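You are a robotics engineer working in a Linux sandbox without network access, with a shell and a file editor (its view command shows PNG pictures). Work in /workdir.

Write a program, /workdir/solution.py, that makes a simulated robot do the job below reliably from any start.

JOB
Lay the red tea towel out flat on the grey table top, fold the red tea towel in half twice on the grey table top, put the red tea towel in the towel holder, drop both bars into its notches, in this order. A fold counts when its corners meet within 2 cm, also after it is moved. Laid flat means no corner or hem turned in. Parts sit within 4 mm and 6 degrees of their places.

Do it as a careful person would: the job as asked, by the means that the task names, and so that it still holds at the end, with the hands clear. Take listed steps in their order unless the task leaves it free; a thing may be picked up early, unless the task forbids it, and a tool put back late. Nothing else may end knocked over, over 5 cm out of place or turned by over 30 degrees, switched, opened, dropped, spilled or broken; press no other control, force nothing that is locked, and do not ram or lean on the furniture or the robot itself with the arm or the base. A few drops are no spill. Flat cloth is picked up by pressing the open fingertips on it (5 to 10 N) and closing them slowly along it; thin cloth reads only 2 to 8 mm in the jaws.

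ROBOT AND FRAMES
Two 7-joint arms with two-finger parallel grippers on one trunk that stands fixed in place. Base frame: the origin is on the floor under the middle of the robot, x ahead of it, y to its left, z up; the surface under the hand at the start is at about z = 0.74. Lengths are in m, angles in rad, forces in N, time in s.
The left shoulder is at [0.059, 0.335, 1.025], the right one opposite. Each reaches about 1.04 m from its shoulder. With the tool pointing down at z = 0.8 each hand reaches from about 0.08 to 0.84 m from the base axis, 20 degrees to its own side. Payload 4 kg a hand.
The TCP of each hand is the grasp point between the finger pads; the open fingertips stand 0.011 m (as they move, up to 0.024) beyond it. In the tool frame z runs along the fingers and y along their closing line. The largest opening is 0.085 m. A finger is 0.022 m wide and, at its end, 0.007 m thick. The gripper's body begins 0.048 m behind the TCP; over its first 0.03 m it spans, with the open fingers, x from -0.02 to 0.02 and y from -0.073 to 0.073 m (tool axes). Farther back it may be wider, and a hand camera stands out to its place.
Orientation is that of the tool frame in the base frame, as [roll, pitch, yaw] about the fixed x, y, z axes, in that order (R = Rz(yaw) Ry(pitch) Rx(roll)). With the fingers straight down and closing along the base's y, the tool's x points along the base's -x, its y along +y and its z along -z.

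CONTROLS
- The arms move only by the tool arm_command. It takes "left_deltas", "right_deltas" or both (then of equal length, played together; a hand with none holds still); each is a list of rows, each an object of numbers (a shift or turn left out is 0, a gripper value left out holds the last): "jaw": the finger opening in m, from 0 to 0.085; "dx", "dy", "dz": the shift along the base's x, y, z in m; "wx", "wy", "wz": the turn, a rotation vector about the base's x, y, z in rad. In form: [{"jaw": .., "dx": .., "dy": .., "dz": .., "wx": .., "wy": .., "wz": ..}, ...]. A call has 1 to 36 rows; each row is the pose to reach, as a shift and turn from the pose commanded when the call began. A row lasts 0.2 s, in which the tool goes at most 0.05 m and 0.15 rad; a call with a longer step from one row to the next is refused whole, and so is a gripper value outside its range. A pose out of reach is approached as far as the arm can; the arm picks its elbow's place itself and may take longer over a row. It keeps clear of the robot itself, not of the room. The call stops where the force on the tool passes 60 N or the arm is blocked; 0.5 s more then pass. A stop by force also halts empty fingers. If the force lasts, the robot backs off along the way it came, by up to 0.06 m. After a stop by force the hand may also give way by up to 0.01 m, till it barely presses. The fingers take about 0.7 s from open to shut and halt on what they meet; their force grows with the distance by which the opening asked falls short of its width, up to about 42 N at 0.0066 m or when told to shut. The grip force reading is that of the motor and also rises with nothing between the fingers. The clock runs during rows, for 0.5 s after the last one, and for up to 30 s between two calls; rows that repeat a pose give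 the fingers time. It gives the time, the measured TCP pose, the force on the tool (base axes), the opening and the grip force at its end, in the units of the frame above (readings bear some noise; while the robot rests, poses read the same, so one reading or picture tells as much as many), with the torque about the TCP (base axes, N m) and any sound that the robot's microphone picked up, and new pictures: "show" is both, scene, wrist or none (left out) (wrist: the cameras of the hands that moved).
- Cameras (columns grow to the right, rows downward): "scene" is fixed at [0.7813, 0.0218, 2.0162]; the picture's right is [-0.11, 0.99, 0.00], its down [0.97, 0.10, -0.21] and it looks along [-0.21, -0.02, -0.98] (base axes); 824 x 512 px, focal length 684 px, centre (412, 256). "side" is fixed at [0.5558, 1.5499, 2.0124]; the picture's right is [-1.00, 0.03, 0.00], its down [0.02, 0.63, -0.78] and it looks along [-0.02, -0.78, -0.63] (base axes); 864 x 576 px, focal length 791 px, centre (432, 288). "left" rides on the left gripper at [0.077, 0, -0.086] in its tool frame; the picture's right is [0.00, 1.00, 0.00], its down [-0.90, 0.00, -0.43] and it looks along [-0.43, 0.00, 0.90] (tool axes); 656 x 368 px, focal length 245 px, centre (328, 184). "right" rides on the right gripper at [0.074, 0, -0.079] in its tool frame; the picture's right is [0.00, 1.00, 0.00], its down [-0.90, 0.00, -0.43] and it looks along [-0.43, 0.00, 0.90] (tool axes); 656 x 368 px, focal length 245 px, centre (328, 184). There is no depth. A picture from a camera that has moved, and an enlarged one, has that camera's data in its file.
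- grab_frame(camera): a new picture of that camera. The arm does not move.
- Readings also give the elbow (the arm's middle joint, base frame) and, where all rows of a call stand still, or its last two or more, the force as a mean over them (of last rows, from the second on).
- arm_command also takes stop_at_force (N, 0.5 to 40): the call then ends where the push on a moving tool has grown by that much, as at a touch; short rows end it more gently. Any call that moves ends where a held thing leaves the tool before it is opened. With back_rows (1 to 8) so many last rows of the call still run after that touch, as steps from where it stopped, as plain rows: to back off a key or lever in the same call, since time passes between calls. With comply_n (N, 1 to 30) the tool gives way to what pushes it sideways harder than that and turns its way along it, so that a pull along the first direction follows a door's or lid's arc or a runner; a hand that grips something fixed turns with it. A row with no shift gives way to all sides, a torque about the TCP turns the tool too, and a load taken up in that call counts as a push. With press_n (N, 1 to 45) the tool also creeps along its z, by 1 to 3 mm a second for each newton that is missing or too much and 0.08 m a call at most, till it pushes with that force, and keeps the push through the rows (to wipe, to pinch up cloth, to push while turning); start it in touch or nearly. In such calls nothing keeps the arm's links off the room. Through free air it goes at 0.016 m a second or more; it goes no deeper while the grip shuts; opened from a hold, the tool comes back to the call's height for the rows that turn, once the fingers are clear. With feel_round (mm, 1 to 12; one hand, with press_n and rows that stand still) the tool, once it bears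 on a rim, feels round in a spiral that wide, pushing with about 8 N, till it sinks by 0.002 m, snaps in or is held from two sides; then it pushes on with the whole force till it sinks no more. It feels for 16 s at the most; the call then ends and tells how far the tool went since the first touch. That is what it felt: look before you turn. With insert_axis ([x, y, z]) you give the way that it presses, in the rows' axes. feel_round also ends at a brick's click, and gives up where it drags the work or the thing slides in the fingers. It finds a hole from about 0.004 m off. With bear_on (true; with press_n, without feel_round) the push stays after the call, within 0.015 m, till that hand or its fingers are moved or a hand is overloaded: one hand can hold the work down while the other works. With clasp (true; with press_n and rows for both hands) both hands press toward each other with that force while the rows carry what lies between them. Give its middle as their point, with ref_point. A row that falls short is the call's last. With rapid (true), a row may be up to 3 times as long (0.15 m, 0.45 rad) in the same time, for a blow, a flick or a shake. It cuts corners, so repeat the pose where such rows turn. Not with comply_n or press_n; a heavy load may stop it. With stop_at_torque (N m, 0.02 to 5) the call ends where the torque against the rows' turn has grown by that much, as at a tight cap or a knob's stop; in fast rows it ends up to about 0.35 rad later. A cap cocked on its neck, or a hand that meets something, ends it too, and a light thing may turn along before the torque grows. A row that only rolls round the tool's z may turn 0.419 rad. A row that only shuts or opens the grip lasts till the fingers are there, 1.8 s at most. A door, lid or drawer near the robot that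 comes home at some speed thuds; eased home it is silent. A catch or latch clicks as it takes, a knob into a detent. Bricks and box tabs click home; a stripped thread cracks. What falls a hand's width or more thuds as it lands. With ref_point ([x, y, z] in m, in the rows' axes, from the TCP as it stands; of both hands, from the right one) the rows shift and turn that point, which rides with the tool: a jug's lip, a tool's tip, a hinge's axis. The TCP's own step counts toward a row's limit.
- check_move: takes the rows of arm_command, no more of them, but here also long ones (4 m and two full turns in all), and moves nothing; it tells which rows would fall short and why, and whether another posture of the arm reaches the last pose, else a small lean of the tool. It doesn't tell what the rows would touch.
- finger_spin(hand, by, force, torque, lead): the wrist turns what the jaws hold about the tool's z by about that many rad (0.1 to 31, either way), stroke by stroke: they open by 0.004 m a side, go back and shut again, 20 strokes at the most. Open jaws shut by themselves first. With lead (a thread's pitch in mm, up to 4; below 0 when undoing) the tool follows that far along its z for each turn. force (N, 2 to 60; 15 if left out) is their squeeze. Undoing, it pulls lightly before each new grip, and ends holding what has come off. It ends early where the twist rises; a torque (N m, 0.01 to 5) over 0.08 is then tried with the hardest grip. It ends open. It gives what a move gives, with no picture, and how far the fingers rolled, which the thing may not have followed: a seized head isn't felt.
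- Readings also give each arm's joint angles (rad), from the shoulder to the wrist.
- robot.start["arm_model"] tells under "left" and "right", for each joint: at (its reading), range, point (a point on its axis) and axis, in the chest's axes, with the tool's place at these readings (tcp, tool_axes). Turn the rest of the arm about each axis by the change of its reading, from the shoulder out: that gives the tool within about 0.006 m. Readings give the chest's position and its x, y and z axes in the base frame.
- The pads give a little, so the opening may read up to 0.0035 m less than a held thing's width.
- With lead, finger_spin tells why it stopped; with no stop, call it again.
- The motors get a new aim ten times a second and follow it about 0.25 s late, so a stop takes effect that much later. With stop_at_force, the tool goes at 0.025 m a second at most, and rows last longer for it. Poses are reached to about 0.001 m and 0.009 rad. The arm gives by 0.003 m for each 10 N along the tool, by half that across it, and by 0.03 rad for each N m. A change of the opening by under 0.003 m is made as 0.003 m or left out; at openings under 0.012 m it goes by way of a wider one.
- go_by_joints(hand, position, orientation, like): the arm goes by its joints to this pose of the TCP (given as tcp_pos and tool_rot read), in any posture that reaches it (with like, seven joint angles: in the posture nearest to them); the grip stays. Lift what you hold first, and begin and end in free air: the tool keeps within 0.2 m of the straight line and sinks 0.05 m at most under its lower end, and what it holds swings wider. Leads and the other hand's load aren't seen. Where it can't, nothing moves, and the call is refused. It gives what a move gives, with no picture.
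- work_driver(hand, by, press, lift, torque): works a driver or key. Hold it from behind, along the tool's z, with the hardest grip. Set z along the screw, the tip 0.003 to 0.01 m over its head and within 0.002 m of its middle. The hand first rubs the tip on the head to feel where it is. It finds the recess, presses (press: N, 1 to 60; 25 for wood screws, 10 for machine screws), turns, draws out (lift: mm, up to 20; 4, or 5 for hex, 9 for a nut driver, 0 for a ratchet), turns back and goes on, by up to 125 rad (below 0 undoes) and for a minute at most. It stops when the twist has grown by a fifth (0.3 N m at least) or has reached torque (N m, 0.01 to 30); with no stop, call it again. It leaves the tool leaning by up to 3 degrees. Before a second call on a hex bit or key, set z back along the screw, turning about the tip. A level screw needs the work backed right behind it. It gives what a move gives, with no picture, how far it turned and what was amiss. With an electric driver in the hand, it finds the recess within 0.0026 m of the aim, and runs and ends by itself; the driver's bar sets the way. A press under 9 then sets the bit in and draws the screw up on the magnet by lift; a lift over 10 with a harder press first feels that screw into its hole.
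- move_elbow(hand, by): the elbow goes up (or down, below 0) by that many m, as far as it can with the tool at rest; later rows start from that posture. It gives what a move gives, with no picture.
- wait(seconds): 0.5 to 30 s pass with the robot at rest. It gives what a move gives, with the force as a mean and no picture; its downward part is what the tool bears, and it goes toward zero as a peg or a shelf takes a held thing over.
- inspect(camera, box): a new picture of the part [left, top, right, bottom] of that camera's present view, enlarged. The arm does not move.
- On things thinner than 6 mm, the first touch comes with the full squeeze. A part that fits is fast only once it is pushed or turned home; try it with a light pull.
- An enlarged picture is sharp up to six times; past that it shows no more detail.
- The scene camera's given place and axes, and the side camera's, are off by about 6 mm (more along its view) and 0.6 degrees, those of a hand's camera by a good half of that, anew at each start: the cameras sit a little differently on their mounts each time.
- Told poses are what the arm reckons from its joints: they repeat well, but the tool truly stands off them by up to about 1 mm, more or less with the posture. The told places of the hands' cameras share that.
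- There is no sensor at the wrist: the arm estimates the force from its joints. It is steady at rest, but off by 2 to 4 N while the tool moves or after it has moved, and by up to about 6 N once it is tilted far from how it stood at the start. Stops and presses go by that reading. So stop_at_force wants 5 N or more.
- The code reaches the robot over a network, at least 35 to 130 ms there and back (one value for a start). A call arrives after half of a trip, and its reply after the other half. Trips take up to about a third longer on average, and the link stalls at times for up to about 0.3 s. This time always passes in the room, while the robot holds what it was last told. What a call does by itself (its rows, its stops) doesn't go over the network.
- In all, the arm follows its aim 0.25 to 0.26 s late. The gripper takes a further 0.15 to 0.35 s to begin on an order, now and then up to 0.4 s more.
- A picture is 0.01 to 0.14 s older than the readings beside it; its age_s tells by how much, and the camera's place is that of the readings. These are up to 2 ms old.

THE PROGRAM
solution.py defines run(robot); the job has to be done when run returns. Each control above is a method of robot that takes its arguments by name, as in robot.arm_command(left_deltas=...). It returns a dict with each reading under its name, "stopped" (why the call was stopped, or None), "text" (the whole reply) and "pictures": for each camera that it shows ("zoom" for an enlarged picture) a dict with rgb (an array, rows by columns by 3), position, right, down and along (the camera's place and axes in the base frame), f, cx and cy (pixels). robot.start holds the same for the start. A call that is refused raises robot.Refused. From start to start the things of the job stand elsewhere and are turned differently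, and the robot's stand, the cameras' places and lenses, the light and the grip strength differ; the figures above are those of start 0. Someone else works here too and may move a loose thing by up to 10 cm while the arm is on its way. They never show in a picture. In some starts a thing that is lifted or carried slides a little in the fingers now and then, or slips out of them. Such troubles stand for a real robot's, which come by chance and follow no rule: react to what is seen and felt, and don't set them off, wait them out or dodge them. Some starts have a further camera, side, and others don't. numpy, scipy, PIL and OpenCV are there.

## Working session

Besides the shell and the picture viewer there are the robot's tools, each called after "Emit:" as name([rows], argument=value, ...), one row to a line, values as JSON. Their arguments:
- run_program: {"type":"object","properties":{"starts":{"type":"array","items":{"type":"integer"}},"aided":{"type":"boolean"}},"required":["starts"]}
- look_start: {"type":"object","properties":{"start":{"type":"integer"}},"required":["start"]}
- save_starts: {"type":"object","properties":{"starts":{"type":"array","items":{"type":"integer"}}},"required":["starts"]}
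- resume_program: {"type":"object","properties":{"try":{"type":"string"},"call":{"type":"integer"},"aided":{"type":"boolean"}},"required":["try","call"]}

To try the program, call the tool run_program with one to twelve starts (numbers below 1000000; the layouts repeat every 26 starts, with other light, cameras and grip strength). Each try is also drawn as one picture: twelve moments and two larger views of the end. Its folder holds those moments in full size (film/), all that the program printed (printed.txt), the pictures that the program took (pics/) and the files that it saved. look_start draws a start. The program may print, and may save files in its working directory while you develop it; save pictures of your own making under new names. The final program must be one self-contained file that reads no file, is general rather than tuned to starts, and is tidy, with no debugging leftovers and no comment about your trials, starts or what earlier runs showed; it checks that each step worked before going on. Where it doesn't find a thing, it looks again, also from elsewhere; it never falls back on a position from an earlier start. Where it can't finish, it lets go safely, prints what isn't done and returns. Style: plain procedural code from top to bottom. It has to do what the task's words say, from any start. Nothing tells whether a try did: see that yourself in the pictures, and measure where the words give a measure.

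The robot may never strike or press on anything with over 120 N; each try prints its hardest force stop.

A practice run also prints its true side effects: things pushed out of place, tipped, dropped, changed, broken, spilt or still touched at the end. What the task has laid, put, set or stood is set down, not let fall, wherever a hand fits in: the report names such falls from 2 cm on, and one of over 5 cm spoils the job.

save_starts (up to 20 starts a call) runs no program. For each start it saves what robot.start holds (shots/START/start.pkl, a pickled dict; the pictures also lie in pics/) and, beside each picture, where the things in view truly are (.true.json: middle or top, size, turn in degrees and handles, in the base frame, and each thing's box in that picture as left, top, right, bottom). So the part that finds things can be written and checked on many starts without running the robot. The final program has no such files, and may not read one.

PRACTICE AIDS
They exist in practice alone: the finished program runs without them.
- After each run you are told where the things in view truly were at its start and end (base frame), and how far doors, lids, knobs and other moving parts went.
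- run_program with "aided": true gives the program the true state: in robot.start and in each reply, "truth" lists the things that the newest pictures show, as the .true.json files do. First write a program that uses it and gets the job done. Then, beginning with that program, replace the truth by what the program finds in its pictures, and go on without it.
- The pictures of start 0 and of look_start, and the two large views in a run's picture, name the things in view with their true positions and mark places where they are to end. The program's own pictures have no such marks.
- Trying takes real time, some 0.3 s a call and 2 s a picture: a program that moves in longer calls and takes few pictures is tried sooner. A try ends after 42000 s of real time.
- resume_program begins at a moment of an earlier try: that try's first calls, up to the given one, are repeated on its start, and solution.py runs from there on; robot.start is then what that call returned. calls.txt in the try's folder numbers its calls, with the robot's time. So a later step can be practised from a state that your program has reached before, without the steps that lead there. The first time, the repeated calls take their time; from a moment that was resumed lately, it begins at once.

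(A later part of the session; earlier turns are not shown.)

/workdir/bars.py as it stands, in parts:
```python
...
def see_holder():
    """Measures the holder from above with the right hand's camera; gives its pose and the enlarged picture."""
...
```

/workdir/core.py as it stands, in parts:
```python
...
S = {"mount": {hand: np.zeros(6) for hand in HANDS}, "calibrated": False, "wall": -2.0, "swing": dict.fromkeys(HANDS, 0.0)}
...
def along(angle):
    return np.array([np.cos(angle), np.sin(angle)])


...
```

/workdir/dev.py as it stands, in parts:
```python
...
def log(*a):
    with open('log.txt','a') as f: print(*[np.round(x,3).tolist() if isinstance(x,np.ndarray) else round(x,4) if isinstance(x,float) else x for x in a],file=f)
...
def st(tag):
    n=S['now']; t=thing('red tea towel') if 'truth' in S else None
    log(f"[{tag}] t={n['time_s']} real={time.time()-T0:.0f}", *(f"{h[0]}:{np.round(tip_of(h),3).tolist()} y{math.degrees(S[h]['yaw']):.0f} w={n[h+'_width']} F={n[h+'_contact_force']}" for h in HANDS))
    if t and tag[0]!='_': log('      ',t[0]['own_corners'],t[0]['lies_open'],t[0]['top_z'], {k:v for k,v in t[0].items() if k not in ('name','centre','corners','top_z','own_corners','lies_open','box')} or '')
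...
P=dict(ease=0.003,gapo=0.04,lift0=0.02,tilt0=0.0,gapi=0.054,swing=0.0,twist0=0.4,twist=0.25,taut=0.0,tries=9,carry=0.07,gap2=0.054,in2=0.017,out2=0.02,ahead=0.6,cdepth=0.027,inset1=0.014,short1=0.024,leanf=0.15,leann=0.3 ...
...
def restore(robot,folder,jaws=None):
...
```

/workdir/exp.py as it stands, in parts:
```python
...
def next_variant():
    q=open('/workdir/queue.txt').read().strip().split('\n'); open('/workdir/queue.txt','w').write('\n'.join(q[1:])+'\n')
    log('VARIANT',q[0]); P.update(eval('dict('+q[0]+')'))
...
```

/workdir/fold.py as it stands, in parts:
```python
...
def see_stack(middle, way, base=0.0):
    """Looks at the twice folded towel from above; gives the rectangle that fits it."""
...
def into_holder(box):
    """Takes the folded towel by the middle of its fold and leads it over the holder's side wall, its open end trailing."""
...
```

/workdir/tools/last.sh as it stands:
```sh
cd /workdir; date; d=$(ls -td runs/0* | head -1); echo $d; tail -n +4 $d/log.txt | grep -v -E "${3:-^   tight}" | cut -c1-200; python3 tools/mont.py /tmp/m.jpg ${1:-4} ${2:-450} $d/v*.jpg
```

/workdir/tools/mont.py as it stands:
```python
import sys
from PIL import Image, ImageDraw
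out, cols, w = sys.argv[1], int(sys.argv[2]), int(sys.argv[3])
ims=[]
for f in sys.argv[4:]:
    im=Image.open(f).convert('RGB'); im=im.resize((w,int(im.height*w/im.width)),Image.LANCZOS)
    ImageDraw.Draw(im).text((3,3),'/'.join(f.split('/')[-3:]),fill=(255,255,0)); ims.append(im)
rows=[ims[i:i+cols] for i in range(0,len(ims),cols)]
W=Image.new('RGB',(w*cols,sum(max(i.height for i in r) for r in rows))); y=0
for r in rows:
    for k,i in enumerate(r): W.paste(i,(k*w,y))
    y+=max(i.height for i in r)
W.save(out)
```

View /tmp/m.jpg

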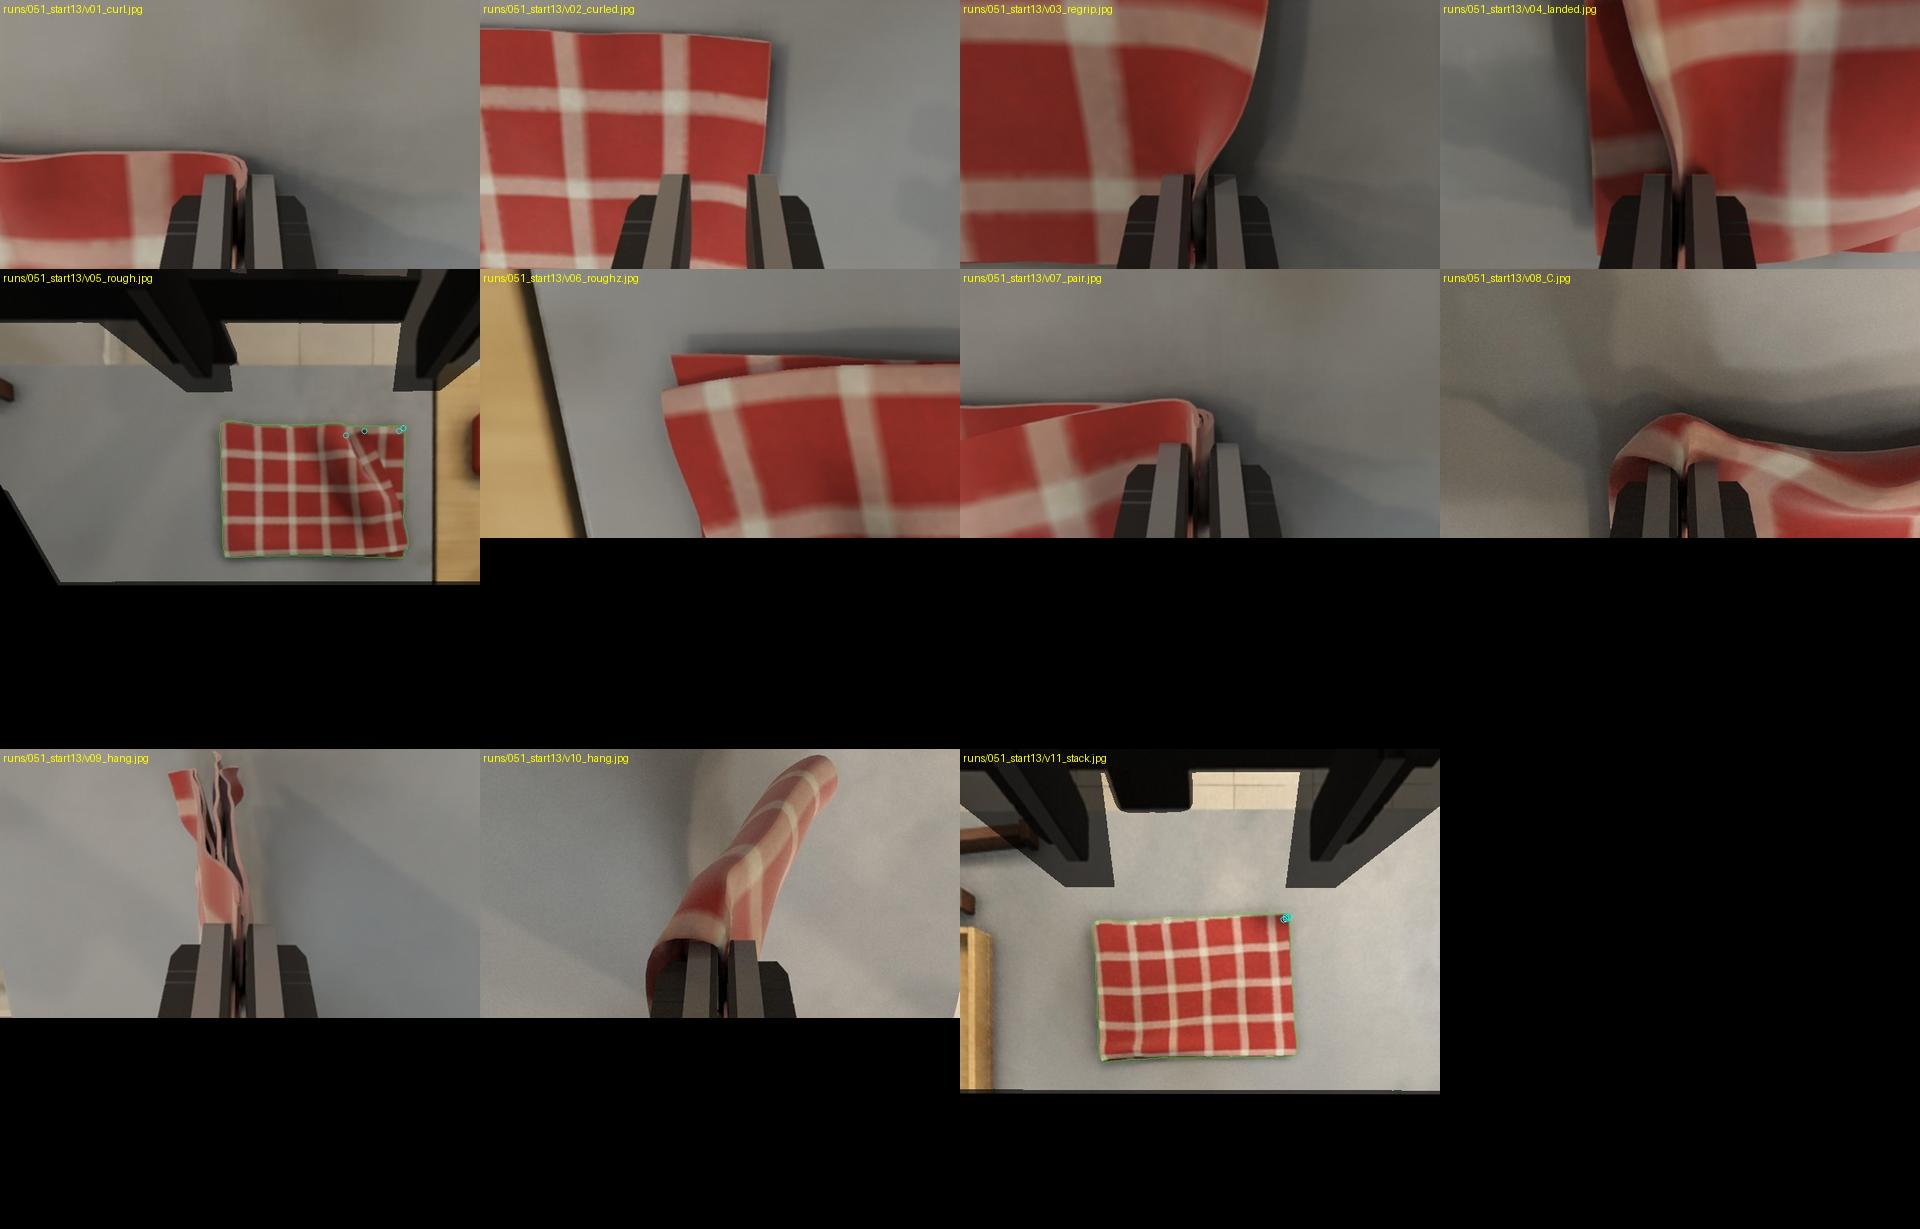

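```bash
cd /workdir
cp exp.py tools/exp_051.py; cp solution.py tools/solution_051.py; tail -3 runs/051_start13/calls.txt | cut -c1-150
cat > solution.py <<'E'
for f in ('core','find','cloth','fold','bars','main','dev','exp'): exec(open(f'/workdir/{f}.py').read())
def run(robot):
    restore(robot,'030_start13'); P.update(snaps=1,jaws=1); next_variant()
    try:
        see_holder()
        box=see_stack(np.array([0.511,0.102]),np.array([0,-1.])); st('stack')
        into_holder(box); log('IN')
        see_stack(S['holder'][:2],along(S['holder'][2]-math.pi/2),0.008); st('in')
    except (Trouble,Retry) as why: log('TROUBLE',why)
E
echo "x=1" > queue.txt; python3 tools/names.py core.py find.py cloth.py fold.py bars.py main.py dev.py exp.py solution.py; diff tools/cloth_030.py cloth.py; diff tools/fold_030.py fold.py | head -60
```

```text
91 264.9 s arm_command
92 268.8 s arm_command
93 272.8 s arm_command
unused: ['START', 'begin', 'door', 'drop_bars', 'find_holder', 'find_zone', 'first_fold', 'lay_flat', 'level_yaw', 'on_plane', 'rehang', 'saved_view', 'second_fold', 'set_table', 'snap', 'tryit']
117c117
<     box = {"middle": middle, "way": way, "length": length, "breadth": breadth, "short": max(-out.min(), 0.7 * max(blunt)), "spill": out.max()}
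---
>     box = {"view": view, "middle": middle, "way": way, "length": length, "breadth": breadth, "short": max(-out.min(), 0.7 * max(blunt)), "spill": out.max()}
121a122,129
> def edge_middle(box, way, reach):
>     """The middle of the edge that lies about so far from the rectangle's middle along way."""
>     view, point = box["view"], box["middle"] + way * (reach - 0.035)
>     left, right = (edge_from(view, point, s * across(way), 0.015) for s in (1, -1))
>     point = point + across(way) * (left - right) / 2
>     return point + way * edge_from(view, point, way, 0.02)
> 
> 
180c188
< def pull_taut(most):
---
> def pull_taut(most, speed=0.025):
184c192
<         move({h: {"tip": S[h]["tip"] + [0.0, SIDE[h] * (most - span) / 2, 0.0]} for h in HANDS}, speed=0.025, stop_at_force=5)
---
>         move({h: {"tip": S[h]["tip"] + [0.0, SIDE[h] * (most - span) / 2, 0.0]} for h in HANDS}, speed=speed, stop_at_force=5)
358c366,368
<     draw_in(span - 0.002, SHORT, S["table"]["front"] + SHORT - 0.02, 0.008)
---
>     st("slack")
>     span = pull_taut(span + 0.02, 0.006); st("taut"); log("span", span)
>     draw_in(span - P["ease"], SHORT, S["table"]["front"] + SHORT - 0.02, 0.008)
22,23c22,23
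<     for inset, gap in ((0.016, 0.034), (0.022, 0.04), (0.016, 0.046)):
<         spots = {h: middle + SIDE[h] * way * (box["length"] / 2 - inset) for h in HANDS}
---
>     for inset, gap in ((0.016, 0.054), (0.022, 0.04), (0.016, 0.046)):
>         spots = {h: edge_middle(box, SIDE[h] * way, box["length"] / 2) - SIDE[h] * way * inset for h in HANDS}
37c37,38
<     draw_in(span - 0.003, SHORT / 2, S["table"]["front"] + SHORT / 2 - 0.01)
---
>     span = pull_taut(span + 0.02, 0.006); st("taut"); log("span", span)
>     draw_in(span - P["ease"], SHORT / 2, S["table"]["front"] + SHORT / 2 - 0.01)
41,64d41
< def in_file(points, span):
<     """Goals that carry the line between two close hands through points, the hands leant so as to reach and keep clear of each other."""
<     ahead = {h: np.sign(S[h]["tip"][0] - S[OTHER[h]]["tip"][0]) for h in HANDS}
< 
<     def goal(point, leans):
<         return {h: {"tip": point + [ahead[h] * span / 2, 0.0, 0.0], "yaw": math.pi * round(S[h]["yaw"] / math.pi), "lean": lean}
<                 for h, lean in zip(HANDS, leans.reshape(2, 2))}
< 
<     def cost(leans, point, last):
<         states = goal(point, leans)
<         strain = max(0.0, 0.04 - clearance(states))
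<         for hand, state in states.items():
<             reach, bend, _ = posture(hand, state["tip"], tool_axes(state["yaw"], state["lean"]))
<             strain += max(0.0, reach - 0.7, 0.285 - reach) + 0.2 * max(0.0, bend - 1.85)
<         return norm(leans) ** 2 + norm(leans - last) ** 2 + 2000 * strain ** 2
< 
<     legs, leans = [], np.r_[S["left"]["lean"], S["right"]["lean"]]
<     for point in points:
<         leans = optimize.minimize(cost, leans, args=(point, leans), method="Powell", options={"xtol": 0.01, "ftol": 0.01}).x
<         legs.append(goal(point, leans))
<     log("leans", np.array([[norm(leg[h]["lean"]) for leg in legs] for h in HANDS]))
<     return legs
< 
< 
70c47,48
<     spots = {outer: middle + out * (box["breadth"] / 2 - 0.018), inner: middle - out * (box["breadth"] / 2 - P["in2"])}
---
>     spots = {h: edge_middle(box, side, box["breadth"] / 2) - side * P["in2"] for h, side in ((outer, out), (inner, -out))}
>     log("spots", spots[inner], spots[outer])
72,77c50,63
<     leans = {outer: -out * 0.15, inner: out * 0.2}
<     move({h: {"tip": at(spots[h] + SIDE[h] * way * 0.09, 0.1), "yaw": yaws[h], "lean": leans[h], "jaw": 0.04} for h in HANDS})
<     if pinch_ridge(spots, yaws, leans, P["gap2"]) <= FIRM:
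<         raise Retry("the towel's middle cannot be pinched")
<     start = (spots["left"] + spots["right"]) / 2
<     end = np.array([max(start[0], min(S["holder"][0] - 0.03, 0.6)), np.clip(-0.08, table["middle"] - 0.23, table["middle"] - 0.04)])
---
>     leans = {outer: -out * P["tilt0"], inner: out * 0.0}
>     move({h: {"tip": at(spots[h] + SIDE[h] * way * aside, 0.1), "yaw": yaws[h], "lean": leans[h], "jaw": P["gap2"]} for h, aside in ((inner, 0.0), (outer, 0.2))})
>     S["swing"][outer] = P["swing"]
>     for hand in HANDS:
>         set_elbow(hand, [S[hand]])
>     if P["tilt0"]:
>         pinch_ridge(spots, yaws, leans, P["gap2"])
>     else:
>         pinch_ridge({inner: spots[inner]}, yaws, leans, P["gap2"])
>         move({inner: [{"tip": at(spots[inner], 0.012)}, {"tip": at(spots[inner], 0.015), "lean": -SIDE[inner] * way * P["twist0"]}]}, speed=0.05); st("lifted")
>         pinch_ridge({outer: spots[outer]}, yaws, leans, P["gapo"])
```

Emit:
resume_program(try="051_start13", call=93, aided=true)

```text
start 13: the program ran to its end; ended at 297 s after 15 calls; force stops 0; side effects: none; picture: runs/052_start13/film.png
truly, at the start (base frame, m): red tea towel middle [0.476, 0.128, 0.765], its own corners [[0.43, 0.209, 0.746], [0.386, 0.098, 0.741], [0.46, 0.003, 0.782], [0.596, 0.232, 0.741]], 19% lying open; grey table top top [0.628, -0.024, 0.74], turned -90.0 degrees; towel holder top [0.568, -0.324, 0.748], turned -90.0 degrees; dark wooden bar middle [0.334, -0.237, 0.751], turned 6.0 degrees; dark wooden bar middle [0.403, -0.319, 0.751], turned -180.0 degrees; towel holder middle [0.568, -0.324, 0.77], turned -90.0 degrees
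truly, at the end (base frame, m): red tea towel middle [0.564, -0.308, 0.751], its own corners [[0.477, -0.192, 0.76], [0.479, -0.193, 0.757], [0.478, -0.205, 0.768], [0.479, -0.193, 0.764]], 26% lying open; grey table top top [0.628, -0.024, 0.74], turned -90.0 degrees; towel holder top [0.568, -0.324, 0.748], turned -90.0 degrees; dark wooden bar middle [0.334, -0.237, 0.751], turned 6.0 degrees; dark wooden bar middle [0.403, -0.319, 0.751], turned -180.0 degrees; towel holder middle [0.568, -0.324, 0.77], turned -90.0 degrees; tap handle middle [0.478, 0.724, 0.892], turned -90.0 degrees; scrap dish middle [0.393, 0.584, 0.751], turned -90.0 degrees; ribbed cover nut middle [0.518, 0.724, 0.852], turned -90.0 degrees; scaled cartridge middle [0.466, 0.869, 0.774], turned -90.0 degrees
```

```bash
cd /workdir; bash tools/last.sh 4 480 'tight|elbow'; cat tools/f1scan.py; python3 tools/f1scan.py | cut -c1-220
```

```text
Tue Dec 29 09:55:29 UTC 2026
runs/052_start13
VARIANT x=1
holder [0.568, -0.322, 0.0, 0.0] [0.5682, -0.3229, 0.0047, -0.0026] ('holder', 112, 112, 2e-05) [([0.568, -0.324, 0.77], -90.0, 0)]
gaps [0.006, 0.005, 0.007, 0.014, 0.012, 0.009]
box [0.511, 0.102] -88.2 0.2455 0.1769 0.0052 0.0036 [0.002, 0.001, 0.005, 0.007] [0.252, 0.18] free 1.0
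[stack] t=279.0 real=577 l:[0.391, 0.539, 0.989] y180 w=0.0303 F=[-0.3, 1.2, 0.4] r:[0.499, 0.102, 0.953] y180 w=0.0852 F=[-0.8, -0.1, -1.3]
       [[0.422, 0.22, 0.752], [0.422, 0.216, 0.748], [0.425, 0.213, 0.761], [0.424, 0.216, 0.757]] 0.25 0.761 
[shut] t=284.8 real=639 l:[0.391, 0.539, 0.989] y180 w=0.0303 F=[-0.6, 0.9, -0.7] r:[0.516, 0.006, 0.744] y181 w=0.0048 F=[-1.3, -1.4, 6.4]
       [[0.422, 0.218, 0.752], [0.422, 0.214, 0.748], [0.425, 0.212, 0.761], [0.424, 0.214, 0.757]] 0.24 0.782 
[carry] t=286.8 real=668 l:[0.391, 0.539, 0.989] y180 w=0.0303 F=[-0.5, 0.9, -0.7] r:[0.57, -0.056, 0.805] y196 w=0.0045 F=[-1.8, 0.9, -0.4]
       [[0.421, 0.101, 0.752], [0.422, 0.097, 0.748], [0.427, 0.091, 0.761], [0.423, 0.097, 0.757]] 0.21 0.826 
gaps [0.006, 0.008, 0.007, 0.015, 0.015, 0.009]
[carry] t=289.7 real=709 l:[0.391, 0.539, 0.989] y180 w=0.0303 F=[-0.5, 0.9, -0.7] r:[0.586, -0.204, 0.81] y189 w=0.0045 F=[-2.0, 1.1, -1.7]
       [[0.46, -0.02, 0.752], [0.461, -0.023, 0.748], [0.464, -0.029, 0.761], [0.462, -0.023, 0.756]] 0.22 0.833 
gaps [0.005, 0.008, 0.005, 0.015, 0.013, 0.008]
[carry] t=293.3 real=752 l:[0.391, 0.539, 0.989] y180 w=0.0303 F=[-0.3, 1.4, 0.2] r:[0.57, -0.413, 0.764] y179 w=0.0045 F=[-0.1, 2.1, -0.3]
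       [[0.477, -0.192, 0.76], [0.479, -0.193, 0.757], [0.478, -0.205, 0.768], [0.479, -0.193, 0.764]] 0.24 0.793 
gaps [0.004, 0.013, 0.005, 0.016, 0.015, 0.007]
IN
gaps [0.004, 0.013, 0.005, 0.016, 0.015, 0.007]
box [0.567, -0.309] -87.7 0.2457 0.176 0.004 0.0031 [0.002, 0.001, 0.005, 0.006] [0.25, 0.182] free 1.0
[in] t=297.2 real=774 l:[0.391, 0.539, 0.989] y180 w=0.0303 F=[-0.2, 1.5, 0.8] r:[0.556, -0.323, 0.953] y180 w=0.0852 F=[-1.3, 0.4, -1.4]
       [[0.477, -0.192, 0.76], [0.479, -0.193, 0.757], [0.478, -0.205, 0.768], [0.479, -0.193, 0.764]] 0.26 0.768 
import sys,ast,re,glob,numpy as np
for r in sorted(glob.glob('runs/0*_start*')):
    try: L=open(r+'/log.txt').read().split('\n')
    except: continue
    for j,l in enumerate(L):
        if l.startswith('FLAT'):
            def C(k):
                s=L[k+1].strip(); 
                return np.array(ast.literal_eval(s[:s.index(']]')+2])) if s.startswith('[[') else None
            sv=[k for k in range(j) if L[k].startswith('[survey')][-1]; c=C(sv)
            b=[L[k] for k in range(j) if L[k].startswith('box')][-1]
            mid=np.array(ast.literal_eval(b[4:b.index(']')+1])); a,ln,br=map(float,b.split(']')[1].split()[:3])
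            w=np.array([np.cos(np.radians(a)),np.sin(np.radians(a))]); n=np.array([-w[1],w[0]])
            if c is None: continue
            own=np.c_[ln/2-np.abs((c[:,:2]-mid)@w),br/2-np.abs((c[:,:2]-mid)@n),c[:,2]-.741]*1000
            far=((c[:,:2]-mid)@n<0)
            print(r[5:],'flat',ln,br,' '.join(('F' if f else 'n')+str(o.round().astype(int).tolist()).replace(' ','') for o,f in zip(own,far)))
            e=[k for k in range(j,len(L)) if L[k].startswith('FOLD1')]
            if not e: continue
            e=e[0]; sh=[k for k in range(j,e) if L[k].startswith('[shut')][-1]
            sv=[k for k in range(e,len(L)) if L[k].startswith('[survey')]
            if not sv: continue
            sv=sv[0]; c=C(sv); b=[L[k] for k in range(sv,min(sv+8,len(L))) if L[k].startswith('box')][-1]
            d=lambda i,k:((c[i]-c[k])*1000).round().astype(int).tolist()
            print('      w',re.findall(r'w=([0-9.]+)',L[sh]),'fold1',b.split(']')[1].split()[1:5],'c1-c0',d(1,0),'c2-c3',d(2,3),'d02',round(np.linalg.norm(c[0]-c[2]),3),'d13',round(np.linalg.norm(c[1]-c[3]),3))
024_start13 flat 0.4901 0.3582 F[0,2,7] n[4,5,7] n[-1,3,0] F[3,5,13]
      w ['0.0036', '0.0024'] fold1 ['0.4938', '0.179', '0.0074', '0.0064'] c1-c0 [-3, -8, 3] c2-c3 [-3, -2, 1] d02 0.497 d13 0.487
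024_start18 flat 0.495 0.3573 F[0,3,7] n[7,9,0] n[1,7,6] F[7,1,10]
      w ['0.0027', '0.0027'] fold1 ['0.4979', '0.1779', '0.006', '0.0058'] c1-c0 [0, 12, -1] c2-c3 [3, 0, 7] d02 0.497 d13 0.485
024_start3 flat 0.4902 0.3599 F[1,12,16] n[6,14,8] n[-1,7,0] F[16,5,2]
      w ['0.0043', '0.0036'] fold1 ['0.4907', '0.1786', '0.0078', '0.0076'] c1-c0 [6, 11, 10] c2-c3 [-7, 3, 2] d02 0.493 d13 0.479
024_start4 flat 0.4926 0.3584 n[-1,2,0] F[5,14,16] F[5,18,15] n[-1,7,0]
      w ['0.0025', '0.0039'] fold1 ['0.4935', '0.1784', '0.008', '0.0069'] c1-c0 [10, -1, 0] c2-c3 [-2, -4, -2] d02 0.496 d13 0.491
024_start9 flat 0.493 0.3557 n[-2,5,5] F[11,14,14] F[2,4,7] n[7,6,0]
      w ['0.0043', '0.0032'] fold1 ['0.5', '0.1771', '0.0113', '0.0063'] c1-c0 [-7, -7, -12] c2-c3 [1, -16, 2] d02 0.502 d13 0.479
028_start11 flat 0.4936 0.3572 F[1,0,6] n[8,17,2] n[0,6,0] F[9,6,14]
      w ['0.004', '0.0032'] fold1 ['0.4948', '0.1776', '0.0076', '0.0076'] c1-c0 [8, -13, 4] c2-c3 [-1, -2, 1] d02 0.498 d13 0.483
028_start18 flat 0.4914 0.3552 n[2,1,4] F[5,5,7] F[0,8,9] n[7,7,8]
      w ['0.0024', '0.0024'] fold1 ['0.494', '0.1775', '0.0078', '0.0064'] c1-c0 [4, 0, -8] c2-c3 [-1, 14, -11] d02 0.496 d13 0.482
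028_start7 flat 0.4913 0.3572 F[4,7,11] n[13,7,6] n[-4,2,0] F[7,16,0]
      w ['0.0024', '0.0024'] fold1 ['0.4949', '0.1761', '0.0076', '0.0076'] c1-c0 [2, 15, 9] c2-c3 [-8, 7, 2] d02 0.497 d13 0.475
028_start9 flat 0.4928 0.3571 F[2,-2,2] n[7,8,0] n[1,3,3] F[3,7,13]
030_start13 flat 0.4919 0.3556 n[-2,2,5] F[12,4,7] F[1,4,11] n[2,4,0]
      w ['0.0033', '0.0033'] fold1 ['0.494', '0.1785', '0.0082', '0.0062'] c1-c0 [4, -6, -4] c2-c3 [0, -5, -2] d02 0.497 d13 0.486
030_start18 flat 0.4929 0.3572 F[6,2,8] n[2,4,0] n[-7,6,0] F[14,-2,5]
      w ['0.0024', '0.0027'] fold1 ['0.5049', '0.1795', '0.0153', '0.0112'] c1-c0 [-3, 16, -4] c2-c3 [27, 22, -4] d02 0.513 d13 0.475
030_start3 flat 0.4909 0.3598 n[-2,4,0] F[6,14,15] F[3,14,15] n[3,9,16]
      w ['0.0032', '0.0024'] fold1 ['0.4939', '0.1784', '0.0069', '0.0067'] c1-c0 [2, 2, -1] c2-c3 [-3, 9, -18] d02 0.497 d13 0.486
030_start7 flat 0.4903 0.3538 F[1,0,9] n[-2,6,5] n[-1,2,2] F[17,11,10]
      w ['0.0024', '0.0024'] fold1 ['0.5', '0.1744', '0.0121', '0.0074'] c1-c0 [-1, 9, 1] c2-c3 [8, 16, -3] d02 0.501 d13 0.476
030_start9 flat 0.4938 0.3537 n[1,5,9] F[14,-2,7] F[1,-1,5] n[-3,7,0]
      w ['0.0029', '0.0022'] fold1 ['0.4962', '0.1771', '0.0076', '0.0061'] c1-c0 [1, -5, -11] c2-c3 [1, -2, -1] d02 0.496 d13 0.489
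045_start0 flat 0.4951 0.3538 n[-1,2,0] F[16,2,0] F[3,11,14] n[1,1,0]
      w ['0.0026', '0.0023'] fold1 ['0.5041', '0.1761', '0.0144', '0.0084'] c1-c0 [-14, 26, 17] c2-c3 [5, 19, -1] d02 0.507 d13 0.463
045_start18 flat 0.4976 0.3552 n[-2,2,5] F[23,21,15] F[3,2,6] n[4,2,0]
      w ['0.0027', '0.0085'] fold1 ['0.5049', '0.1691', '0.0085', '0.0077'] c1-c0 [-13, 17, -8] c2-c3 [13, 15, 5] d02 0.507 d13 0.475
045_start4 flat 0.495 0.3522 n[-1,7,0] F[19,3,14] F[-5,2,10] n[3,-1,5]
045_start7 flat 0.4939 0.355 F[3,2,7] n[8,6,14] n[-2,4,0] F[13,2,5]
      w ['0.0024', '0.0032'] fold1 ['0.5048', '0.1716', '0.0116', '0.005'] c1-c0 [-13, 23, 9] c2-c3 [10, 25, -9] d02 0.508 d13 0.46
```

View /tmp/m.jpg

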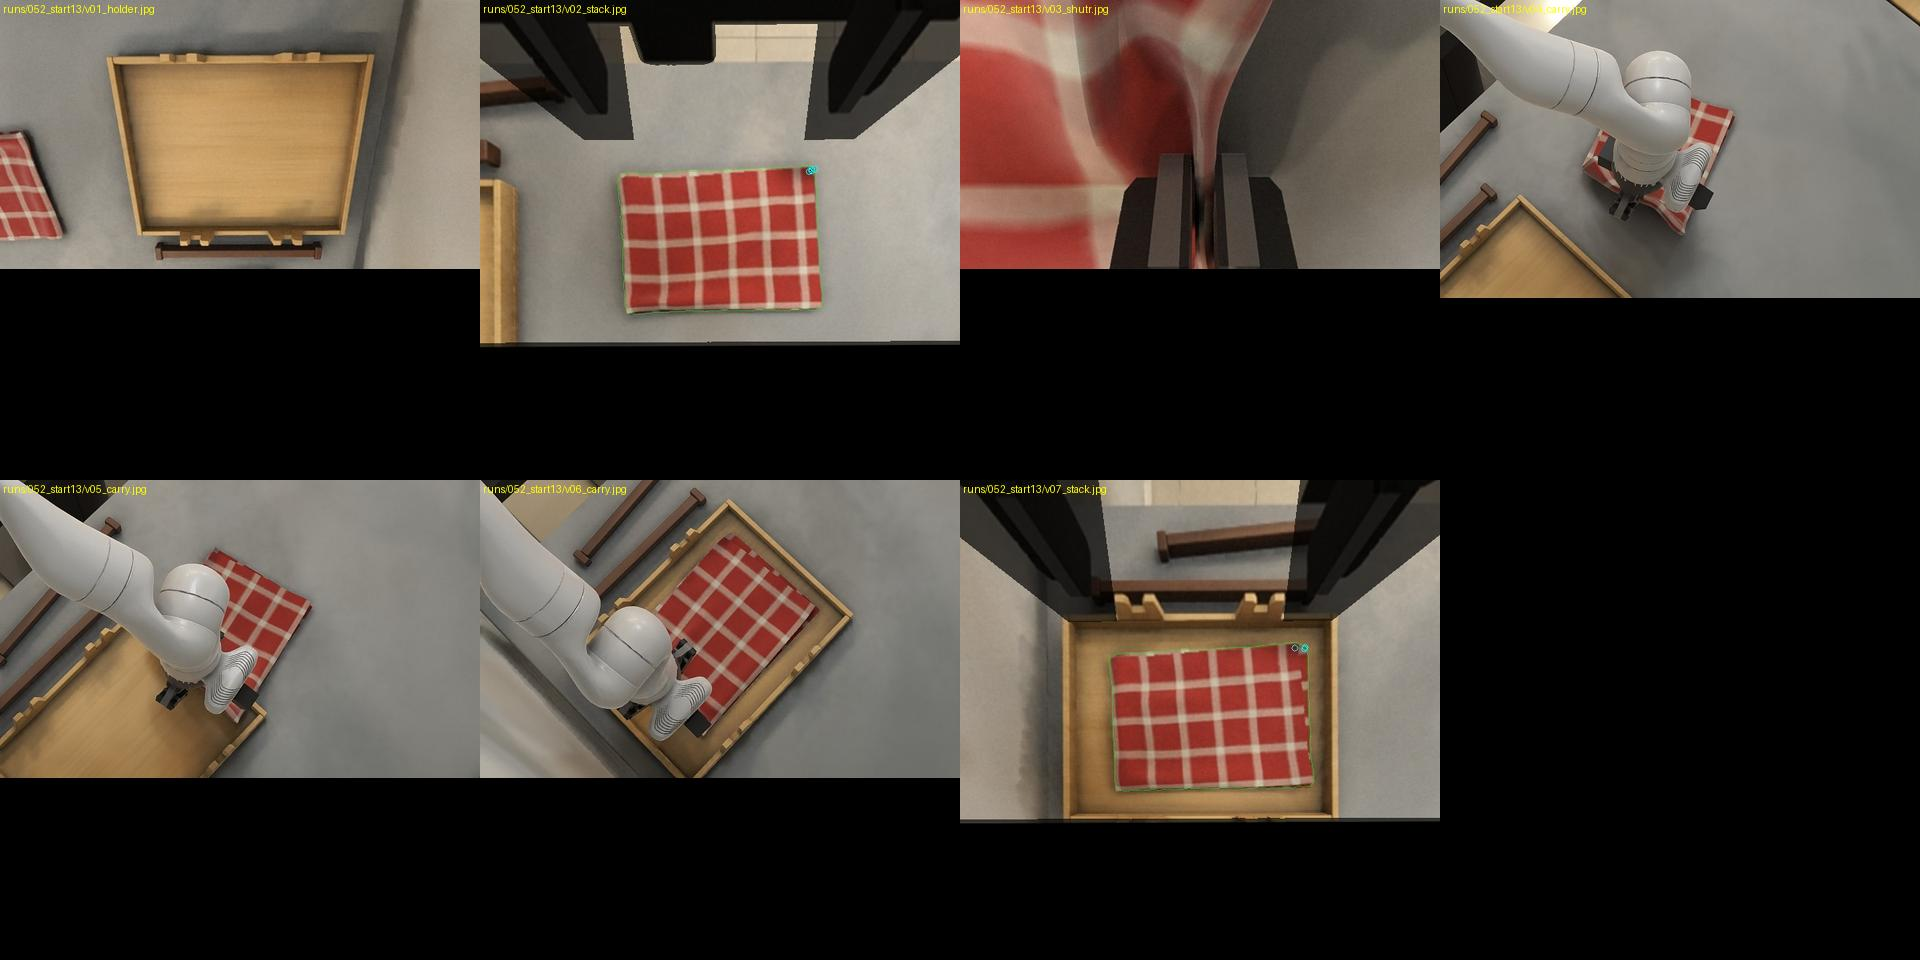

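```bash
cd /workdir
grep -v '^      ' runs/045_start3/log.txt | cut -c1-230 | tail -42; cat tools/fake.py
```

```text
   off right 0.0605  ['right hand out of reach, approached as far as the arm can: row 13 (row 13: joint 6, 7 at its end (1 is at the shoulder); short by 0.012 m and 0.14 rad)']
again: a hand fell short of its goal
   watch right joint 6 -0.0067 wall 0.7422
   elbow right 2.0 2.3358 2.0 0.9 None
   watch right joint 7 -0.5858 wall 0.7012
   off left 0.0656  ['right hand out of reach, approached as far as the arm can: row 1 (row 1: joint 6, 7 at its end (1 is at the shoulder); short by 0.011 m and 0.122 rad)']
   off right 0.0598  ['right hand out of reach, approached as far as the arm can: row 1 (row 1: joint 6, 7 at its end (1 is at the shoulder); short by 0.011 m and 0.122 rad)']
again: a hand fell short of its goal
   watch right joint 7 -0.0075 wall 0.7421
   elbow right 2.002 2.3366 2.002 0.9 None
   watch right joint 7 -0.5861 wall 0.7012
   off left 0.0523  ['right hand out of reach, approached as far as the arm can: row 1 (row 1: joint 6, 7 at its end (1 is at the shoulder); short by 0.011 m and 0.122 rad)']
   off right 0.0587  ['right hand out of reach, approached as far as the arm can: row 1 (row 1: joint 6, 7 at its end (1 is at the shoulder); short by 0.011 m and 0.122 rad)']
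again: a hand fell short of its goal
   watch right joint 7 -0.0101 wall 0.7418
   elbow right 2.004 2.3377 2.004 0.9 None
   watch right joint 7 -0.5862 wall 0.7013
   off left 0.0421  ['right hand out of reach, approached as far as the arm can: row 1 (row 1: joint 6, 7 at its end (1 is at the shoulder); short by 0.011 m and 0.122 rad)']
   off right 0.058  ['right hand out of reach, approached as far as the arm can: row 1 (row 1: joint 6, 7 at its end (1 is at the shoulder); short by 0.011 m and 0.122 rad)']
again: a hand fell short of its goal
   watch right joint 7 -0.0083 wall 0.7422
   elbow right 2.005 2.3387 2.005 0.9 None
   watch right joint 7 -0.5865 wall 0.7013
   off left 0.0332  ['right hand out of reach, approached as far as the arm can: row 1 (row 1: joint 6, 7 at its end (1 is at the shoulder); short by 0.011 m and 0.122 rad)']
   off right 0.0573  ['right hand out of reach, approached as far as the arm can: row 1 (row 1: joint 6, 7 at its end (1 is at the shoulder); short by 0.011 m and 0.122 rad)']
again: a hand fell short of its goal
   watch right joint 7 -0.0127 wall 0.7419
   elbow right 2.007 2.3393 2.007 0.9 None
   watch right joint 7 -0.5869 wall 0.7013
   off left 0.0275  ['right hand out of reach, approached as far as the arm can: row 1 (row 1: joint 6, 7 at its end (1 is at the shoulder); short by 0.011 m and 0.122 rad)']
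   off right 0.0564  ['right hand out of reach, approached as far as the arm can: row 1 (row 1: joint 6, 7 at its end (1 is at the shoulder); short by 0.011 m and 0.122 rad)']
again: a hand fell short of its goal
   watch right joint 7 -0.0162 wall 0.7412
   elbow right 2.007 2.3393 2.007 0.9 None
   watch right joint 7 -0.5871 wall 0.7014
   off left 0.0216  ['right hand out of reach, approached as far as the arm can: row 1 (row 1: joint 6, 7 at its end (1 is at the shoulder); short by 0.011 m and 0.122 rad)']
   off right 0.0558  ['right hand out of reach, approached as far as the arm can: row 1 (row 1: joint 6, 7 at its end (1 is at the shoulder); short by 0.011 m and 0.122 rad)']
again: a hand fell short of its goal
   watch right joint 7 -0.0123 wall 0.7409
TROUBLE the towel does not lie flat
[end] t=76.2 real=426 l:[0.483, -0.053, 1.094] y96 w=0.0396 F=[-2.5, 0.8, -0.6] r:[0.509, -0.368, 1.055] y307 w=0.04 F=[0.8, 0.5, 0.2]
gaps [0.085, 0.199, 0.166, 0.176, 0.125, 0.249] [] [([0.367, -0.697, 0.751], 178.0, 0), ([0.454, -0.747, 0.751], -176.0, 0)]
# kinematic dry run (least-change IK) of the fold / carry / look / bar motions for all table places
import pickle,sys
for f in ('core','find','cloth','fold','bars','main','dev','exp'): exec(open(f'/workdir/{f}.py').read())
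L=[]
def log(*a): L.append(a)
def st(*a): pass
def gaps(): return ''
def trace(*a): pass
def keep(*a): pass
def jz(*a): pass
def edge_middle(box,way,reach): return box['middle']+way*reach
def dump(*a): pass
def watch(*a): pass
def close_look(aims):
    look({h: {**over(h, t["point"] + 0.02 * t["inward"], yaw, 0.225, 0.24), "jaw": 0.07} for h, (t, yaw) in aims.items()}); return {h:t for h,(t,y) in aims.items()}
class Fake:
    class Refused(Exception): pass
    def __init__(s,start):
        s.q={h:np.array(start[h+'_joint angles'],float) for h in HANDS}; s.t=0; s.stat={}; s.jaw=dict.fromkeys(HANDS,0.085); s.grip=0.004
    def rep(s):
        d={'stopped':None,'text':'','time_s':s.t,'chest position':[0,0,1.025],'pictures':{h:{'position':np.zeros(3),'right':UP,'down':UP,'along':UP,'rgb':0} for h in HANDS}}
        for h in HANDS:
            p,ax,_=arm_at(h,s.q[h]); d.update({h+'_tcp_pos':p[-1],h+'_tool_rot':Rotation.from_matrix(ax).as_euler('xyz'),h+'_width':max(s.grip,s.jaw[h]),h+'_joint angles':s.q[h].tolist()})
        return d
    def grab_frame(s,camera): return s.rep()
    def tally(s):
        x=s.stat; x['gap']=min(x.get('gap',9),clearance(s.q)); x['wall']=min(x.get('wall',9),wall_gap('right',[s.q['right']]))
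        for h in HANDS:
            lo,hi=np.transpose(S['arms'][h]['range']); room=np.minimum(s.q[h]-lo,hi-s.q[h])
            if room.min()<x.get('room',(9,))[0]: x['room']=(room.min(),h[0]+str(room.argmin()+1))
    def go_by_joints(s,hand,position,orientation,like):
        dev=norm(arm_at(hand,(s.q[hand]+like)/2)[0][-1]-position); s.stat['dev']=max(s.stat.get('dev',0),dev*(1 if holds(hand) else 0.3)); s.q[hand]=np.array(like); s.stat['n']=s.stat.get('n',0)+1; s.t+=2; s.tally(); return s.rep()
    def arm_command(s,**k):
        hs=[h for h in HANDS if h+'_deltas' in k]; base={h:arm_at(h,s.q[h]) for h in hs}; prev={h:np.zeros(6) for h in hs}; n=len(k[hs[0]+'_deltas']); assert 1<=n<=36
        for i in range(n):
            for h in hs:
                row=k[h+'_deltas'][i]; v=np.array([row[x] for x in ('dx','dy','dz','wx','wy','wz')]); s.jaw[h]=row.get('jaw',s.jaw[h]); assert 0<=s.jaw[h]<=0.085
                assert norm(v[:3]-prev[h][:3])<=0.05 and norm(turn_vector(turn(v[3:])@turn(prev[h][3:]).T))<=0.15,(v,prev); prev[h]=v
                for _ in range(3):
                    p,ax,J=arm_at(h,s.q[h]); e=np.r_[base[h][0][-1]+v[:3]-p[-1],turn_vector(turn(v[3:])@base[h][1]@ax.T)]
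                    s.q[h]=s.q[h]+J.T@np.linalg.solve(J@J.T+1e-5*np.eye(6),e)
            s.tally()
        s.t+=0.2*n+0.5
        return s.rep()
def stage(name,fn):
    S['robot'].stat={}; r=None
    try: r=fn(); err=''
    except Retry as e: err='!!'+str(e)
    x=S['robot'].stat; room=x.get('room',(9,''))
    print(f" {name}:"+(f"g{x['gap']*1000:.0f}" if x.get('gap',9)<0.06 else '')+(f"w{x['wall']*1000:.0f}" if x.get('wall',9)<0.05 else '')+(f"[{room[1]} {room[0]:.2f}]" if room[0]<0.1 else '')+(f"e{x['n']}" if 'n' in x else '')+(f"d{x['dev']*1000:.0f}" if x.get('dev',0)>0.004 else '')+''.join('FLIP' for h in HANDS if abs(S['robot'].q[h][2])>1.4)+err,end='',flush=True); return r
LAY={0:(.578,.026),1:(.678,-.424),4:(.578,-.374),5:(.678,.026),6:(.778,.026),7:(.578,-.174),9:(.728,-.324),10:(.728,-.024),13:(.628,-.024),15:(.678,-.074),17:(.578,-.274),11:(.778,-.224),8:(.628,-.224),14:(.778,-.124)}
def setup(i):
    tb=LAY[i]; start=pickle.load(open(f'/workdir/shots/{i}/start.pkl','rb')); S['arms']=start['arm_model']; S['now']=start
    for h in HANDS: S.pop(h,None)
    S['robot']=Fake(start); note(S['robot'].rep())
    for h in HANDS: read_hand(h)
    set_table(tb); S['holder']=np.array([tb[0]-.06,tb[1]-.3,0,0]); return tb
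if __name__=='__main__':
  only=sys.argv[1].split(',') if len(sys.argv)>1 else None
  for kv in sys.argv[2:]: P[kv.split('=')[0]]=float(kv.split('=')[1])
  want=lambda k: only is None or k in only
  for i in LAY:
    tb=setup(i); T=S['table']; print(tb,end='')
    stage('sv',survey_pictures); m=np.array([T['front']+SHORT/2,T['middle']])
    ends=[dict(point=np.array([T['front']+.02,T['middle']+k*.245]),inward=unit([1,-k]),clean=True) for k in (1,-1)]
    if want('flat'):
      _zv,_ft=zone_view,find_tips
      zone_view=lambda *a:None; show=lambda *a,**k:None
      for holder in HANDS:
        def seq():
            global find_tips,zone_view
            move({OTHER[holder]: park(OTHER[holder], T['middle'])})
            take_tip(holder,dict(point=np.array([tb[0]-.1,T['middle']+.05*SIDE[holder]]),inward=along(1.0+i),clean=True))
            y=np.clip(0.0,T['middle']-.15,T['middle']+.15)
            find_tips=lambda v:[dict(point=np.array([T['near']+.07,y]),inward=along(0.2*SIDE[holder]),clean=True)]; zone_view=lambda *a:1
            take_lowest(holder); zone_view=lambda *a:None
            lay_diagonal(OTHER[holder]); k=HANDS[i%2]; hand_over(OTHER[k])
            find_tips=lambda v:[dict(point=S[k]['tip'][:2]+[-.26,-SIDE[k]*.39],inward=unit([1,SIDE[k]*.2]),clean=True,angle=1.5,weave=1)]; zone_view=lambda *a:1
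            take_peak(OTHER[k]); zone_view=lambda *a:None
            span=stretch(OTHER[k],.39,.38,LONG); draw_in(span,SHORT,T['front']+SHORT-.015,.014); let_go(); survey_pictures()
        stage('open'+holder[0],seq)
      zone_view,find_tips=_zv,_ft
      stage('cal',lambda:[look({h: over(h, m+[0,SIDE[h]*.16], side_yaw(h) + SIDE[h] * by, height, 0.2) for h in HANDS}) for by, height in ((0.0, 0.26), (math.pi / 2, 0.3), (math.pi, 0.26), (math.pi, 0.44), (math.pi / 2, 0.44))]+[survey_pictures(),look({h: over(h, m+[0,SIDE[h]*.2], side_yaw(h), 0.27, 0.2) for h in HANDS})])
      stage('hem',lambda:lay_from_hem(ends,0.0))
      def drop(hs):
        move(pair(T['near']+.08,.39,.38,yaw=math.pi,lean=(0,0),jaw=0.0))
        for h in hs: S[h]['jaw']=0.04
        put_down()
      stage('pd',lambda:[drop(x) for x in ([],['left'],['right'])])
    if want('fold'):
      stage('f1',lambda:[survey_pictures(),first_fold(dict(middle=m,way=np.array([0,1.]),length=LONG,breadth=SHORT))])
      m=np.array([T['front']+SHORT/4,T['middle']]); survey_pictures(); look({h: over(h, m+[0,SIDE[h]*.2], side_yaw(h), 0.27, 0.2) for h in HANDS})
      g=stage('f2',lambda:second_fold(dict(middle=m,way=np.array([0,1.]),length=LONG,breadth=.178)))
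      if g:
        stage('lk',lambda:[look({'right':over('right',S['holder'][:2],math.pi,.44,.22)}),look({"right": over("right", g[0], heading(g[1]) + 1.5 * math.pi, 0.32, 0.2)})])
        stage('in',lambda:into_holder(dict(middle=g[0],way=g[1],length=LONG/2,breadth=SHORT/2)))
    if want('bars'):
      move({'left':park('left',T['middle'])}); S['robot'].grip=SHAFT; rough_holder=lambda *a:S['holder']
      for side,dx,dy,a in ((-1,-.17,0.05,1.5),(1,-.24,-0.01,1.65)):
        def seq():
            look({'right':{**over('right',S['holder'][:2],math.pi,.44,.22),'jaw':.085}}); look({"right": over("right", S['holder'][:2]-[.2,0], math.pi, 0.4)})
            bar=np.r_[S['holder'][:2]+[dx,dy],a,0]
            look({"right":over("right", bar[:2], math.pi + wrap(bar[2] + math.pi / 2, math.pi), 0.24, 0.1)})
            set_bar(bar,side); move({"right": [{"jaw": 0.026}, {}, {}, {}]}); rise(0.14)
        stage('bar',seq)
    print()
```

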